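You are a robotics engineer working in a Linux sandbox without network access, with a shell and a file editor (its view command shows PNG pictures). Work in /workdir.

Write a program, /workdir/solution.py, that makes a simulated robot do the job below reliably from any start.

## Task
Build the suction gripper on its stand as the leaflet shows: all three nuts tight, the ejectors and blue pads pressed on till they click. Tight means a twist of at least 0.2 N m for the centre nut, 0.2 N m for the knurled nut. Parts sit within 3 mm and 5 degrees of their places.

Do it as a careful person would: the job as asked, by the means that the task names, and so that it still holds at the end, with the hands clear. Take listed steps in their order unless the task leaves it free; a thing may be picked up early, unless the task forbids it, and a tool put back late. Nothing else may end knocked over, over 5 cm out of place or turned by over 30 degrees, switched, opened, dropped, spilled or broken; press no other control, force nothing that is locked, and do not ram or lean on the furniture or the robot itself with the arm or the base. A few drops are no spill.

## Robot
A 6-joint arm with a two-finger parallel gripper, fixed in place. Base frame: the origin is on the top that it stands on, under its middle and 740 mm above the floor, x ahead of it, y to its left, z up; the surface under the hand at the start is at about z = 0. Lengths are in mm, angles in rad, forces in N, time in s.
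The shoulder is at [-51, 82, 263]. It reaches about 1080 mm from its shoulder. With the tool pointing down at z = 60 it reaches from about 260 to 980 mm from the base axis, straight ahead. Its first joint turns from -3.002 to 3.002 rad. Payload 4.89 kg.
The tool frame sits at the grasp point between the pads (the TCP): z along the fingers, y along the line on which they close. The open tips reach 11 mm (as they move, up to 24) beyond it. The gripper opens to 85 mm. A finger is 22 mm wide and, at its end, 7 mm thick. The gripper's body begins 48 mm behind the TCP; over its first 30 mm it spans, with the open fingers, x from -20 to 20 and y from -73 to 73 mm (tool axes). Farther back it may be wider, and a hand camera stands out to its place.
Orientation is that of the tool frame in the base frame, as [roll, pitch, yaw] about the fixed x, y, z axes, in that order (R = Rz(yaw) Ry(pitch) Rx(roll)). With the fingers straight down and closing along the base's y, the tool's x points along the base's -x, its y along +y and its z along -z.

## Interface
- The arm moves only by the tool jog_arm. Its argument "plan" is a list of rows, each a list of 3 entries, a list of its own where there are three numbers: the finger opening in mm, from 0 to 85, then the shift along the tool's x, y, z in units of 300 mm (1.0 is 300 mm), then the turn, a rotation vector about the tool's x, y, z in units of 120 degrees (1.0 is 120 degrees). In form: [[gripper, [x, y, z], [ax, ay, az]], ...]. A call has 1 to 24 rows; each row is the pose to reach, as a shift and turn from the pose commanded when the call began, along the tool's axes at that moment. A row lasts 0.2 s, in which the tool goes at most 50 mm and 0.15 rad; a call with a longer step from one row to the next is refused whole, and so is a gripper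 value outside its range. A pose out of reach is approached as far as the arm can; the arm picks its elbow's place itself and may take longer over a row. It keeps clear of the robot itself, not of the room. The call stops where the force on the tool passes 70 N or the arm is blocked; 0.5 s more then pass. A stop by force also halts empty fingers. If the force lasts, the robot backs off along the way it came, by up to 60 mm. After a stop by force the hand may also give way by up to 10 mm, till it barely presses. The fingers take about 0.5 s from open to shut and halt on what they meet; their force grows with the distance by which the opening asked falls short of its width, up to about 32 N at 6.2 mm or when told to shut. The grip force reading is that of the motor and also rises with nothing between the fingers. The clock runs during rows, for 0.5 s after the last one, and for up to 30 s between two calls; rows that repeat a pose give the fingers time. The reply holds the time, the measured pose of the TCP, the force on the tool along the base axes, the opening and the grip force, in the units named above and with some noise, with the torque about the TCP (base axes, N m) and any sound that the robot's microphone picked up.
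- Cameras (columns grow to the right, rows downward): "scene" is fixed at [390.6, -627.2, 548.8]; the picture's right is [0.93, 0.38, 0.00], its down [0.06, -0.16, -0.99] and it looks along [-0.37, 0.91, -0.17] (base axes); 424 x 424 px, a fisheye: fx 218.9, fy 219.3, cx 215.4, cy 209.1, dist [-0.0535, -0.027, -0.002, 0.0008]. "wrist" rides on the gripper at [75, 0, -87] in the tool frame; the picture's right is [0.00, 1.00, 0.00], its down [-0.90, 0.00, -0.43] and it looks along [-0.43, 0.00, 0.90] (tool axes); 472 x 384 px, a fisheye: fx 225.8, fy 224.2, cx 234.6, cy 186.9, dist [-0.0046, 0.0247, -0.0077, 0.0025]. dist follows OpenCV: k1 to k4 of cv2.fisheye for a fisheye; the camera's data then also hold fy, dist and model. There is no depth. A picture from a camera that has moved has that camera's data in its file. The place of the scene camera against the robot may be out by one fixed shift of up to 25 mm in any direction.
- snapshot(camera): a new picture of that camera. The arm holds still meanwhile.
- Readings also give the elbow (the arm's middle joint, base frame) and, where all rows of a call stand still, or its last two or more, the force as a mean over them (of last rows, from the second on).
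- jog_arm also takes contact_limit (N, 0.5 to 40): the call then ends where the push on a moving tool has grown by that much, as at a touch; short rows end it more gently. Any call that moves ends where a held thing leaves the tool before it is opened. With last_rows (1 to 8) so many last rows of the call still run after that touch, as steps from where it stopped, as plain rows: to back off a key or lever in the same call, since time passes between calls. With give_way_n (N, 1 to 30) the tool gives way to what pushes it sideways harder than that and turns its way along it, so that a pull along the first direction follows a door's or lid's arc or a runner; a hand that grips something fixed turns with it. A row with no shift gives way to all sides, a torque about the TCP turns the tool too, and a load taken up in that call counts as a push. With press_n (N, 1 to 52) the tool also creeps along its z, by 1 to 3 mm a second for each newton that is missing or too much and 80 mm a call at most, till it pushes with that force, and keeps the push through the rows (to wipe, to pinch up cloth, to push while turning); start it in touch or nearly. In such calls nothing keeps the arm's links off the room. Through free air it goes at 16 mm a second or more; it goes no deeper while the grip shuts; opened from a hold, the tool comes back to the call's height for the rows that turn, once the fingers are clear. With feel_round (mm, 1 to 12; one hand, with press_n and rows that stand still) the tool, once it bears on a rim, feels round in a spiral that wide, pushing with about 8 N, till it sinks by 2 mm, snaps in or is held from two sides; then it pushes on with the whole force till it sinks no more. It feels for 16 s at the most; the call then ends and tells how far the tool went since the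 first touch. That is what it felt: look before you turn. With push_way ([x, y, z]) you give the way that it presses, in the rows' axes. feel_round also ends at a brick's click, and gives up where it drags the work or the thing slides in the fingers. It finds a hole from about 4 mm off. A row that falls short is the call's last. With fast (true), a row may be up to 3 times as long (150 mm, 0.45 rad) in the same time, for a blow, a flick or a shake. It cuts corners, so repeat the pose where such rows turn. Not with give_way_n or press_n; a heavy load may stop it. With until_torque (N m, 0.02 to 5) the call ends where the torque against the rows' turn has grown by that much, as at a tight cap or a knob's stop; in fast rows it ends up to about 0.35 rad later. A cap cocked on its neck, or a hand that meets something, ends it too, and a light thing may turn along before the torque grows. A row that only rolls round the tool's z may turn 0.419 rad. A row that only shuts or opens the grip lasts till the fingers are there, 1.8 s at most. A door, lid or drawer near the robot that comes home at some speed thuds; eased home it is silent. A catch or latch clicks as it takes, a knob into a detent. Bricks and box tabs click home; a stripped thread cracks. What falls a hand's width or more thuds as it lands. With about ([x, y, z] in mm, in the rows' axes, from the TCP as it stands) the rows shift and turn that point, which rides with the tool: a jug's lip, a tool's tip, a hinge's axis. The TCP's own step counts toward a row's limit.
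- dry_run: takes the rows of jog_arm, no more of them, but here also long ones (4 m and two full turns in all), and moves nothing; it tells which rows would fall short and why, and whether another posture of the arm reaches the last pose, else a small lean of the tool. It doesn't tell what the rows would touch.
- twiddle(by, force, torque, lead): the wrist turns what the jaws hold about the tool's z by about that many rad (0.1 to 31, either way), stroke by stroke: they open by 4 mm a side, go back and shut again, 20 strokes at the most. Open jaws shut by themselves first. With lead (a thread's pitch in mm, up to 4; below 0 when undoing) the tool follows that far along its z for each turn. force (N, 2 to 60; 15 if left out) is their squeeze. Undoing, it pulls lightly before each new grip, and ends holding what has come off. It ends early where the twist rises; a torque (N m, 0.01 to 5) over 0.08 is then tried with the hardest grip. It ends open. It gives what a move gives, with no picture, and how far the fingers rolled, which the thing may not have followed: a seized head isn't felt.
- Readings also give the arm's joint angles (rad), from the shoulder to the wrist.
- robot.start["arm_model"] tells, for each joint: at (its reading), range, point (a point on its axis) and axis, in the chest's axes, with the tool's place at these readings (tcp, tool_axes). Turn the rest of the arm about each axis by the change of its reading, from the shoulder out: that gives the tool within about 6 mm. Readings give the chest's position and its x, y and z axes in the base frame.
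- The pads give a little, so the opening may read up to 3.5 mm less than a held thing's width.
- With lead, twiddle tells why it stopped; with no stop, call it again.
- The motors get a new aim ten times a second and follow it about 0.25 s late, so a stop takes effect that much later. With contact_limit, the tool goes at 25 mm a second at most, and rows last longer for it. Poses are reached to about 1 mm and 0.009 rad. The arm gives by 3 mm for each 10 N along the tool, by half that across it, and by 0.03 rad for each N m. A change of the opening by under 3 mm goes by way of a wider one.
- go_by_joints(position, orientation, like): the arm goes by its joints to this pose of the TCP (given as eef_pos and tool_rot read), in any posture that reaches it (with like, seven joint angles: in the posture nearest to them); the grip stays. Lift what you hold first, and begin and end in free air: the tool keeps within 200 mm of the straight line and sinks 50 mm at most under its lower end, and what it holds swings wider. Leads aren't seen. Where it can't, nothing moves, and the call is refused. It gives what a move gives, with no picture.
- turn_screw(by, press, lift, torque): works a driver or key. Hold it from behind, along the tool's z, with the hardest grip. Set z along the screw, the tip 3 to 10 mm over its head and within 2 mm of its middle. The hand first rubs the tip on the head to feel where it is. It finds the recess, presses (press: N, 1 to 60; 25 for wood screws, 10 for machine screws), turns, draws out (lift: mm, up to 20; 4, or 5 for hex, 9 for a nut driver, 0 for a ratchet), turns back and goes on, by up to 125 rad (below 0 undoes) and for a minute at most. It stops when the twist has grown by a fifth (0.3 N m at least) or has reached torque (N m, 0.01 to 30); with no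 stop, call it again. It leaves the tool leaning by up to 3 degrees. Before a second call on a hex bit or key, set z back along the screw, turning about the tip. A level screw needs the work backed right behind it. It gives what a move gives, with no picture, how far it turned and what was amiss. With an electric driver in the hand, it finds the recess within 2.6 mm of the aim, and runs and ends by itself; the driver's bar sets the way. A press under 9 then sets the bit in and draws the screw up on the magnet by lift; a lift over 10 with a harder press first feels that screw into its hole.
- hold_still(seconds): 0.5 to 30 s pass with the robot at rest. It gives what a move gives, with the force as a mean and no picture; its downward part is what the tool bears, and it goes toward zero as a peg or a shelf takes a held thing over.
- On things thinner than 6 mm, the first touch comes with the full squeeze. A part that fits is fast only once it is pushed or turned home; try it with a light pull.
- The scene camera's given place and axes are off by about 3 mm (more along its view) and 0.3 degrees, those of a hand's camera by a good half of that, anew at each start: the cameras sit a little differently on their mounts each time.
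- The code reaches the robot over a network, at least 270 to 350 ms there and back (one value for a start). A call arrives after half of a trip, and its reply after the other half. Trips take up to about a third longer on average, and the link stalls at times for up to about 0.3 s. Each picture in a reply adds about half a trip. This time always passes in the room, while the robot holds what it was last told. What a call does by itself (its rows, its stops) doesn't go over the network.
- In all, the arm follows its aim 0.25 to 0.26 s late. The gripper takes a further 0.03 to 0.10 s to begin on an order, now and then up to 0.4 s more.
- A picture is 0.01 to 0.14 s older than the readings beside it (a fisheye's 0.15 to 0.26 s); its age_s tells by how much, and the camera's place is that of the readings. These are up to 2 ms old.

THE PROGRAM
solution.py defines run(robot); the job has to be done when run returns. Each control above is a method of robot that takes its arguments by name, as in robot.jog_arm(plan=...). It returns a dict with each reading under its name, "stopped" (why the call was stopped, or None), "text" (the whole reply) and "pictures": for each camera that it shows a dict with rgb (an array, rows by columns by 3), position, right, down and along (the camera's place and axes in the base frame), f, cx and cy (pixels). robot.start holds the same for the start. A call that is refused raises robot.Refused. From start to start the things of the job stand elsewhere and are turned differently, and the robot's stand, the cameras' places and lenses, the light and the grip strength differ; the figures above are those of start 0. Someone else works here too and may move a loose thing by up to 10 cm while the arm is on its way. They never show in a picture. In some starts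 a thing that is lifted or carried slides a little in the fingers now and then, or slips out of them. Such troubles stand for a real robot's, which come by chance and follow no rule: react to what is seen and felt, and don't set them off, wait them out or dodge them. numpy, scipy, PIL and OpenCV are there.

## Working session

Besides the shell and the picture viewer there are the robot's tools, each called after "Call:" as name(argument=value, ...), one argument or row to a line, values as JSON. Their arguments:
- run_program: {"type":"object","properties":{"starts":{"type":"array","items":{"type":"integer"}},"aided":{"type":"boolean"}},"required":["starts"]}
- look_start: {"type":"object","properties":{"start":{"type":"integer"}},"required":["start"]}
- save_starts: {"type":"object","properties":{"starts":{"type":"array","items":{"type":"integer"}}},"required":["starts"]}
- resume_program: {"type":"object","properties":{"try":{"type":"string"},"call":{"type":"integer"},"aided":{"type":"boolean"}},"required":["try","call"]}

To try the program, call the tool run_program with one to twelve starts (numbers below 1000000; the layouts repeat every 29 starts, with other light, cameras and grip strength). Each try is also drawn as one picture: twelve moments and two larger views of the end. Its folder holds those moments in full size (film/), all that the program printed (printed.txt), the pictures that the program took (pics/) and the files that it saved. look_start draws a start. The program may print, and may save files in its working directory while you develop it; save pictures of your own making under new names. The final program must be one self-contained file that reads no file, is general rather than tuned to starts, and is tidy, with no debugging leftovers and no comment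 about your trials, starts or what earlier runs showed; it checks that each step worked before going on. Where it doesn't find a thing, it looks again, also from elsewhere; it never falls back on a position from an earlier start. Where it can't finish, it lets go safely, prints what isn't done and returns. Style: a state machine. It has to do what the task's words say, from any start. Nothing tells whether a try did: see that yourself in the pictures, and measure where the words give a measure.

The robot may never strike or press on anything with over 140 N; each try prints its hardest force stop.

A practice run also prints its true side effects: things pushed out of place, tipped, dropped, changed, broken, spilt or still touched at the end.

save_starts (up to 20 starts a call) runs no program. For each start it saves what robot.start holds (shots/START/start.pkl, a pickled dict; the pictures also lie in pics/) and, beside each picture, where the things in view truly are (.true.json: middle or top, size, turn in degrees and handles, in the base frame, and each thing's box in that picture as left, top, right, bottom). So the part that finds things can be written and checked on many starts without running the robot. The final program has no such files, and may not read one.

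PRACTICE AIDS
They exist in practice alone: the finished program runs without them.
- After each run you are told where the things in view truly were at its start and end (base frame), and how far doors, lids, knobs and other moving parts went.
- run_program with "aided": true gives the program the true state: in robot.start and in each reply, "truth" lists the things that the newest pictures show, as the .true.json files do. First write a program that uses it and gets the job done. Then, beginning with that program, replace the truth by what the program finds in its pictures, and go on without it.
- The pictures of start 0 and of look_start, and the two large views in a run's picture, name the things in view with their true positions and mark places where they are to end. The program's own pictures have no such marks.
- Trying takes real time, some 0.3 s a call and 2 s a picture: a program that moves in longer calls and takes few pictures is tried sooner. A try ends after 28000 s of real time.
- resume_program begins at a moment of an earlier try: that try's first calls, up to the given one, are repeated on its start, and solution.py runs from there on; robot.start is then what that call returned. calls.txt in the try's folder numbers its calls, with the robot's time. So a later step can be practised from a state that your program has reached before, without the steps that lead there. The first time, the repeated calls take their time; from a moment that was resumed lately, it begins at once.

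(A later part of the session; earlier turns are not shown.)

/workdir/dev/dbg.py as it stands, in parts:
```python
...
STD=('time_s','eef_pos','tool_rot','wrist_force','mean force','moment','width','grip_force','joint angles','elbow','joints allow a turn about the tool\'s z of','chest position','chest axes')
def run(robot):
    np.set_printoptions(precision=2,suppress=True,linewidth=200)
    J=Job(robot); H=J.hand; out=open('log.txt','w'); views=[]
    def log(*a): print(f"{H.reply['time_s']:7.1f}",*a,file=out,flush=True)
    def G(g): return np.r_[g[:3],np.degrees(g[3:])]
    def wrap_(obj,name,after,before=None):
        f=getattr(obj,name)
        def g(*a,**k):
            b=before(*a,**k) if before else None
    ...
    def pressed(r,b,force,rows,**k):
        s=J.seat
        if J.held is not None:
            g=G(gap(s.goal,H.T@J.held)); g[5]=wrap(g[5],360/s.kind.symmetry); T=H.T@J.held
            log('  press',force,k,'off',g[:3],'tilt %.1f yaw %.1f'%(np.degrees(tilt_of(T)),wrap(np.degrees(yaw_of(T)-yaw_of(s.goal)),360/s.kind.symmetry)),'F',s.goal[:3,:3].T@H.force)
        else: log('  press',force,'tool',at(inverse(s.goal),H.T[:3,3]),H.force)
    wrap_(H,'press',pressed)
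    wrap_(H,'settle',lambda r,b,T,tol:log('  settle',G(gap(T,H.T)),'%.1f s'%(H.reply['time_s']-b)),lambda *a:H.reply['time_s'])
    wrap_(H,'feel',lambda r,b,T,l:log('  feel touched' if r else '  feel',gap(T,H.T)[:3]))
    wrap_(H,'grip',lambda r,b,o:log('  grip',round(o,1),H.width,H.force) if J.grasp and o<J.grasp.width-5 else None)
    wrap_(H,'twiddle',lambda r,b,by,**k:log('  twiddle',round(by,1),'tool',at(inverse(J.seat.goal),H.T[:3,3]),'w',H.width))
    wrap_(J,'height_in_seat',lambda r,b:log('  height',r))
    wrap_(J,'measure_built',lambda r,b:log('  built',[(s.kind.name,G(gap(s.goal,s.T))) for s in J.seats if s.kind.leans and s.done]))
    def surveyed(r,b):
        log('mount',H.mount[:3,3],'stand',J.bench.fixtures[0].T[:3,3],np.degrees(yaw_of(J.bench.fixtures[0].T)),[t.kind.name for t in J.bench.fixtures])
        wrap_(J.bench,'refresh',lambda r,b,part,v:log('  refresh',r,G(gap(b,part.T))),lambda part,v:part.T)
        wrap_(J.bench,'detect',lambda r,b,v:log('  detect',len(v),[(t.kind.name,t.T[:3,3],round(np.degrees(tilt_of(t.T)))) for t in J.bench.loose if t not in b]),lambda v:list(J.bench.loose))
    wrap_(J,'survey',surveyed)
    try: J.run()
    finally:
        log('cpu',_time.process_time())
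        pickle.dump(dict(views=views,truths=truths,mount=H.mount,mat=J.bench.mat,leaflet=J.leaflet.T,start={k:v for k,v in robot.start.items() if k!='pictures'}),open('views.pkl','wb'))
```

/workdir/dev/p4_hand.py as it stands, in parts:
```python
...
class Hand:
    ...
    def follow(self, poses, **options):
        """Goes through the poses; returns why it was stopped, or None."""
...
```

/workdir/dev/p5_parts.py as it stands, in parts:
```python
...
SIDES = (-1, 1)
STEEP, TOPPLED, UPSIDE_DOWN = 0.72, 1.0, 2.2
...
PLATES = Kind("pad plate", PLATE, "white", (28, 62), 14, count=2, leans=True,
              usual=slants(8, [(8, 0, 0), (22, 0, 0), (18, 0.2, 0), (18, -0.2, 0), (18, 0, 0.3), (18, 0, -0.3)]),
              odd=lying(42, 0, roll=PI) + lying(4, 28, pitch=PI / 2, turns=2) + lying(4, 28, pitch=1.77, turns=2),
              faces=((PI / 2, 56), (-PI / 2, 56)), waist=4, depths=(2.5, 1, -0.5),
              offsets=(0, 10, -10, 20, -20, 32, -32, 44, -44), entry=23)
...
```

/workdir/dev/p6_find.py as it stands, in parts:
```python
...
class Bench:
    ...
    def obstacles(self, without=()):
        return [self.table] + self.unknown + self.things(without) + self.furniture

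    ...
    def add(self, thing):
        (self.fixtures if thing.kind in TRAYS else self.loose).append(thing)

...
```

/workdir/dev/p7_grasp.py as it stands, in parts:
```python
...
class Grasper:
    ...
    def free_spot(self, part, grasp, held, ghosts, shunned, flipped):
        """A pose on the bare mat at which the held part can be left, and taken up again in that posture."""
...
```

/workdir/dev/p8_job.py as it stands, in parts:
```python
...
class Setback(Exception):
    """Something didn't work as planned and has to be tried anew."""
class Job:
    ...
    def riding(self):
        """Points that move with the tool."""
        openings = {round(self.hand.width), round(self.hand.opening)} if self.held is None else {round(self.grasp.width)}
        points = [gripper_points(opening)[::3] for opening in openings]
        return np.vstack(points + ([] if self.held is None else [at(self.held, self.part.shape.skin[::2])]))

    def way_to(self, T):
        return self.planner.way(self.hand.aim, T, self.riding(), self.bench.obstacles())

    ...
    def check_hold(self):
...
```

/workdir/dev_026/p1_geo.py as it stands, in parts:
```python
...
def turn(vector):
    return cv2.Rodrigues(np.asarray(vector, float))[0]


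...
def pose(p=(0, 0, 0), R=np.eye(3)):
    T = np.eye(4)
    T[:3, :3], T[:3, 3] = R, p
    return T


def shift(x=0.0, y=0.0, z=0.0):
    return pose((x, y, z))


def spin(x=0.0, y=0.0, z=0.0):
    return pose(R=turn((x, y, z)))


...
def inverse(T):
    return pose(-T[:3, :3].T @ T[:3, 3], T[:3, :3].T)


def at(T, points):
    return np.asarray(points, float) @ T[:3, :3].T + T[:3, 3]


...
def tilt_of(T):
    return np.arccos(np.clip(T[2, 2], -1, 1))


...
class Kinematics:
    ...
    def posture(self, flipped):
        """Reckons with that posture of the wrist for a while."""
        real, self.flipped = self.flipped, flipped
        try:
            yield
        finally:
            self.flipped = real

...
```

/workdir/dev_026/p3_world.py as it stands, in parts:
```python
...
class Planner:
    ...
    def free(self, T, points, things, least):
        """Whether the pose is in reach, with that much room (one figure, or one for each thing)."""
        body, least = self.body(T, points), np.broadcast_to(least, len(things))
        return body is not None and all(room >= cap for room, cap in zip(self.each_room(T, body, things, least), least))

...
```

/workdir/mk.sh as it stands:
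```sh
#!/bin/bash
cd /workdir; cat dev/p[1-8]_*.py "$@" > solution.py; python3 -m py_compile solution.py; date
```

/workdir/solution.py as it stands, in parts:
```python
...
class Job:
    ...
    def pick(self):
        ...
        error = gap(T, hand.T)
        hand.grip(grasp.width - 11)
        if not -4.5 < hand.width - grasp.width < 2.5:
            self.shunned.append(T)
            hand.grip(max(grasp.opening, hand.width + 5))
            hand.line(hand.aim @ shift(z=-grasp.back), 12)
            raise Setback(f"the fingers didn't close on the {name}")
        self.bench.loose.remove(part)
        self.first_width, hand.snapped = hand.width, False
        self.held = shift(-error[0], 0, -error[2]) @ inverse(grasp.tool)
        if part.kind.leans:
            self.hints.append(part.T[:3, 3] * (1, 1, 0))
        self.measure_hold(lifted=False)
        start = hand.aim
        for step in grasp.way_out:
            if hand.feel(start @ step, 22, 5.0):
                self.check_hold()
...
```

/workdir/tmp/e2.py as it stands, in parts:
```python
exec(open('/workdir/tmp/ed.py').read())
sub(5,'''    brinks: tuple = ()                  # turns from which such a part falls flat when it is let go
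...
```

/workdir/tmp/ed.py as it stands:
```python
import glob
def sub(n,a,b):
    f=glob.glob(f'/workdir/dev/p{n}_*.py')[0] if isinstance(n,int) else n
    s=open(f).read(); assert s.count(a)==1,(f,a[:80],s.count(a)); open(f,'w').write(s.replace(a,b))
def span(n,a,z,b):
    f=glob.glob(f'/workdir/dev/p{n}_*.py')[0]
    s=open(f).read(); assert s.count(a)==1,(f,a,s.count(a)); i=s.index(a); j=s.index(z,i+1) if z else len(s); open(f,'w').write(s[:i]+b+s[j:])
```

```bash
cd /workdir; sed -i "s/wrap_(H,'feel',lambda r,b,T,l:/wrap_(H,'feel',lambda r,b,T,*l:/" dev/dbg.py
python3 - <<'E'
s=open('/workdir/dev/dbg.py').read()
inj='''    rnd=np.random.default_rng(int(np.asarray(robot.start['pictures']['wrist']['rgb']).sum())%100003)
    plain_travel,plain_put_on,plain_rests=J.travel,J.put_on,ways_to_rest
    state=dict(slips=0,flipped=set(),over=0)
    def drop():
        o=H.opening; H.opening=min(85,J.grasp.width+22); H.follow([H.aim]*3); H.opening=o; H.follow([H.aim]*3)
    def travel(T,way=None):
        if J.held is not None and state['slips']<FAULTS['most'] and rnd.random()<FAULTS['slip']:
            way=way or J.way_to(T)
            if way:
                k=min(len(way),1+int(rnd.random()*len(way)*1.3)); H.follow(way[:k]); J.check_hold(); state['slips']+=1
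                P=at(inverse(J.bench.fixtures[0].T),(H.T@J.held)[:3,3])
                print(f"{H.reply['time_s']:.0f} INJECT {J.part.kind.name} at {np.round(P)}"); log('INJECT',J.part.kind.name,P)
                drop(); J.check_hold(); raise Setback('still held after the injected slip')
        return plain_travel(T,way)
    J.travel=travel
    def put_on():
        k=J.part.kind
        if k.leans and k.name not in state['flipped'] and rnd.random()<FAULTS['flip']:
            state['flipped'].add(k.name)
            with J.arm.posture(J.arm.flipped): spot=J.free_spot(J.part,J.grasp,J.held)
            for z,s in itertools.product((85,110),(1,-1)):
                if spot is None: break
                T=shift(z=z)@spot@inverse(J.held)@spin(x=s*1.4); way=J.planner.free(T,J.riding(),J.bench.obstacles(),12) and J.way_to(T)
                if way:
                    plain_travel(T,way); print(f"{H.reply['time_s']:.0f} INJECT flip {k.name}"); log('INJECT flip')
                    state['over']=k is PLATES and rnd.random()<0.6
                    drop(); J.check_hold()
        return plain_put_on()
    J.put_on=put_on
    def rests(kind,T,frame,sideways):
        if state['over'] and kind is PLATES and tilt_of(T)>TOPPLED and not sideways:
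            yield 1.0,[pose(R=turn(s*2.5*frame[:3,0])) for s in SIDES]
        else: yield from plain_rests(kind,T,frame,sideways)
    globals()['ways_to_rest']=rests
    plain_let_go=J.let_go
    def let_go(*a):
        if J.part.kind is PLATES and tilt_of(H.T@J.held)>2: state['over']=0; print('INJECT over')
        plain_let_go(*a)
    J.let_go=let_go
'''
s=s.replace("    try: J.run()\n",inj+"    try: J.run()\n").replace("def run(robot):","FAULTS=dict(slip=0.22,most=6,flip=0.7)\ndef run(robot):")
open('/workdir/dev/fault.py','w').write(s)
E
./mk.sh dev/dbg.py
```

```text
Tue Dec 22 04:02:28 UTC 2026
```

Call:
run_program(
  starts=[19],
  aided=true,
)

```text
start 19: the program ran to its end; ended at 2126 s after 780 calls; force stops 0; side effects: none; picture: runs/028_start19/film.png
truly, at the start (base frame, mm): flange adapter middle [533.0, 8.0, 10.0], turned 28.0 degrees; cross beam middle [464.0, 196.0, 26.0], turned -99.0 degrees; pad plate middle [227.0, -170.0, 28.0], turned -55.0 degrees; pad plate middle [414.0, -75.0, 21.0], turned -145.0 degrees; centre nut middle [576.0, -55.0, 7.0], turned 173.0 degrees; knurled nut middle [371.0, 117.0, 7.0], turned 126.0 degrees; knurled nut middle [262.0, -196.0, 7.0], turned -96.0 degrees; vacuum ejector middle [768.0, 300.0, 18.0], turned -167.0 degrees; vacuum ejector middle [722.0, 253.0, 18.0], turned 93.0 degrees; suction pad middle [701.0, 156.0, 14.0], turned 28.0 degrees; suction pad middle [607.0, 323.0, 10.0], turned -94.0 degrees; suction pad middle [685.0, 568.0, 10.0], turned -123.0 degrees; suction pad middle [818.0, 611.0, 10.0], turned 137.0 degrees; suction pad middle [602.0, 111.0, 10.0], turned -38.0 degrees; suction pad middle [736.0, 420.0, 18.0], turned -70.0 degrees; suction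 pad middle [879.0, 631.0, 10.0], turned 39.0 degrees
truly, at the end (base frame, mm): flange adapter middle [548.0, 230.0, 60.0], turned 45.0 degrees; cross beam middle [547.0, 230.0, 87.0], turned -135.0 degrees; pad plate middle [634.0, 316.0, 103.0], turned 45.0 degrees; pad plate middle [461.0, 144.0, 103.0], turned -135.0 degrees; centre nut middle [548.0, 230.0, 89.0], turned 172.0 degrees; knurled nut middle [461.0, 144.0, 97.0], turned 72.0 degrees; knurled nut middle [634.0, 316.0, 97.0], turned -32.0 degrees; vacuum ejector middle [593.0, 275.0, 100.0], turned -135.0 degrees; vacuum ejector middle [502.0, 185.0, 100.0], turned 46.0 degrees; suction pad middle [509.0, 120.0, 126.0], turned -1.0 degrees; suction pad middle [413.0, 168.0, 126.0], turned -62.0 degrees; suction pad middle [658.0, 268.0, 126.0], turned -152.0 degrees; suction pad middle [586.0, 340.0, 126.0], turned 134.0 degrees; suction pad middle [485.0, 96.0, 126.0], turned 65.0 degrees; suction pad middle [437.0, 192.0, 126.0], turned -71.0 degrees; suction pad middle [682.0, 293.0, 126.0], turned 179.0 degrees
702 pick: the fingers didn't close on the pad plate
808 put_on: the pad plate slipped out of the fingers
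862 put_on: the pad plate slipped out of the fingers
1683 put_on: the ejector slipped out of the fingers
the gripper is built
```

```bash
cd /workdir; awk '$1>640 && $1<960' runs/028_start19/log.txt | cut -c1-190 | head -90
```

```text
  641.1     look 67
  644.2     look 68
  644.2   detect 2 [('pad plate', array([ 232.38, -174.23,    8.51]), 18)]
  656.3     look 69
  664.5     look 70
  664.5 plan pad plate [ 232.38 -174.23    8.51] tilt 18 aside False ('cost 6.0 sq 0 flip 1 open 68 back 48 worldlean 6', 'tip', array([ 1.3 ,  0.  , -2.43])) cpu 1.5
  685.4     look 71
  685.4   refresh True [ 0.41  2.27 -1.25  0.38 -0.51  0.09]
  685.4 plan pad plate [ 230.51 -175.51    7.19] tilt 17 aside False ('cost 9.4 sq 0 flip 1 open 68 back 48 worldlean 5', 'tip', array([ 1.01,  0.  , -0.96])) cpu 2.1
  689.1     look 72
  689.1   refresh True [ 0.06  0.09  0.18 -0.06  0.02  0.02]
  690.8   settle [-0.15  0.36 -0.46  0.1  -0.08 -0.09] 1.7 s
  694.9   feel [-0.18 -0.3  -1.73]
  697.0   grip 45.5 50.0 [ 2.53 -1.66 17.72]
  701.5 SAY pick: the fingers didn't close on the pad plate
  701.5 plan pad plate [ 230.37 -175.48    7.34] tilt 17 aside False ('cost 10.3 sq 0 flip 1 open 68 back 48 worldlean 5', 'tip', array([  1.01, -20.  ,  -0.96])) cpu 2.1
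  712.1     look 73
  712.1   refresh True [ 6.   -1.55  2.44 -0.02  0.38  1.03]
  712.1 plan pad plate [ 227.99 -169.28    7.9 ] tilt 18 aside False ('cost 12.1 sq 0 flip 1 open 61 back 48 worldlean 11', 'tip', array([ 1.01, 20.8 , -0.9 ])) cpu 1.5
  715.4     look 74
  715.4   refresh True [-0.26  0.73  0.6  -0.04  0.2  -0.12]
  717.0   settle [-0.44  0.21 -0.25  0.12  0.08 -0.03] 1.6 s
  721.1   feel [-0.48 -0.16  0.16]
  722.4   grip 45.5 57.0 [-0.17  0.23  0.5 ]
  722.4     look 75
  722.4   hold q 0.93 change [ 0.21  0.2  -1.22 -0.35  0.07 -0.26] mid [-19.48   0.28  12.49] w 57.0
  724.8   feel [-0.6   0.37  0.18]
  726.7     look 76
  726.7   hold q 0.86 change [ 0.06  0.01 -0.18  0.09  0.12  0.07] mid [-19.57   0.31  12.62] w 57.0
  731.3   feel touched [ 0.16 -0.43 -3.18]
  734.2     look 77
  734.2   refresh True [ 5.48  1.17 -0.33  0.35 -0.18 -1.1 ]
  734.2 SAY put the pad plate aside
  748.2     look 78
  752.2     look 79
  752.2   detect 2 []
  768.0     look 80
  772.7     look 81
  777.0     look 82
  780.1     look 83
  784.8     look 84
  787.8     look 85
  787.8 plan pad plate [ 349.93 -171.67   -0.33] tilt 0 aside False ('cost 1.0 sq 1 flip 0 open 68 back 48 worldlean 0', 'tip', array([-0., -0.,  3.])) cpu 0.1
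  793.6     look 86
  793.6   refresh True [ 0.4  -0.1  -0.22 -0.49  0.2  -0.02]
  795.2   settle [-0.61 -0.62 -0.18 -0.07 -0.14 -0.09] 1.6 s
  799.3   feel [-0.38  0.1   0.32]
  800.7   grip 45.0 56.0 [0.04 0.03 0.35]
  800.7     look 87
  800.7   hold q 0.92 change [ 0.29  0.17 -0.48 -0.25 -0.38 -0.07] mid [ 0.21 -0.25 18.93] w 56.0
  803.1   feel [ 0.37 -0.59  0.22]
  806.4     reply ['stopped in row 12: the held thing left the tool; the commanded pose is now the measured one']
  808.0 SAY put_on: the pad plate slipped out of the fingers
  814.5     look 88
  817.6     look 89
  817.6   detect 2 [('pad plate', array([541.46, -33.93,   0.59]), 0)]
  833.0     look 90
  836.1     look 91
  836.1   detect 2 []
  836.1 plan pad plate [541.46 -33.93   0.59] tilt 0 aside False ('cost 0.1 sq 1 flip 0 open 68 back 48 worldlean 0', 'tip', array([-0. , -0. ,  1.5])) cpu 0.1
  847.0     look 92
  847.0   refresh True [ 0.56 -0.03 -0.83 -0.87  0.05 -0.01]
  849.6   settle [ 0.63 -0.   -0.26  0.08 -0.05  0.23] 2.6 s
  853.7   feel [ 0.22 -0.1  -0.16]
  855.0   grip 45.0 55.9 [-0.33  0.    0.68]
  855.0     look 93
  855.0   hold q 0.89 change [ 0.01  0.23 -0.9  -0.03  0.07  0.12] mid [-0.25 -0.24 18.34] w 55.9
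  857.4   feel [ 0.23 -0.4   0.14]
  860.3     reply ['stopped in row 10: the held thing left the tool; the commanded pose is now the measured one']
  861.6 SAY put_on: the pad plate slipped out of the fingers
  870.6     look 94
  880.8     look 95
  880.8   detect 2 [('pad plate', array([607.48, 123.99,  12.94]), 20)]
  891.4     look 96
  894.5     look 97
  894.5   detect 2 []
  913.1     look 98
  923.2     look 99
  923.2 plan pad plate [607.48 123.99  12.94] tilt 20 aside False ('cost 2.0 sq 1 flip 0 open 64 back 48 worldlean 20', 'tip', array([  0., -10.,   3.])) cpu 0.2
  927.8     look 100
  927.8   refresh True [ 0.15 -0.07 -0.33 -0.48 -0.   -0.04]
  930.6   settle [ 0.15  0.6  -0.08 -0.12 -0.29  0.2 ] 2.8 s
  934.6   feel [-0.26 -0.13 -0.03]
  935.8   grip 45.0 56.0 [ 0.2  -0.05  0.1 ]
  935.8     look 101
  935.8   hold q 0.86 change [ 0.52  0.23 -0.93 -0.23 -0.37 -0.09] mid [-10.13  -0.33  19.8 ] w 56.0
  938.9   feel [-0.45 -0.59 -0.17]
  941.5     look 102
  941.5   hold q 0.89 change [-0.11 -0.03  0.2  -0.08  0.06  0.02] mid [-10.04  -0.32  19.59] w 56.0
  945.7   settle [ 0.06  0.23  0.11 -0.07 -0.21 -0.21] 4.2 s
```

```bash
cd /workdir; python3 - <<'E'
exec(open('/workdir/tmp/ed.py').read())
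sub(8,'''        self.first_width, hand.snapped = hand.width, False''','''        self.first_width, hand.opening, hand.snapped = hand.width, 0.0, False''')
E
./mk.sh dev/fault.py; python3 -m pyflakes solution.py 2>&1 | head
```

```text
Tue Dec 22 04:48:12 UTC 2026
python3.13: No module named pyflakes
```

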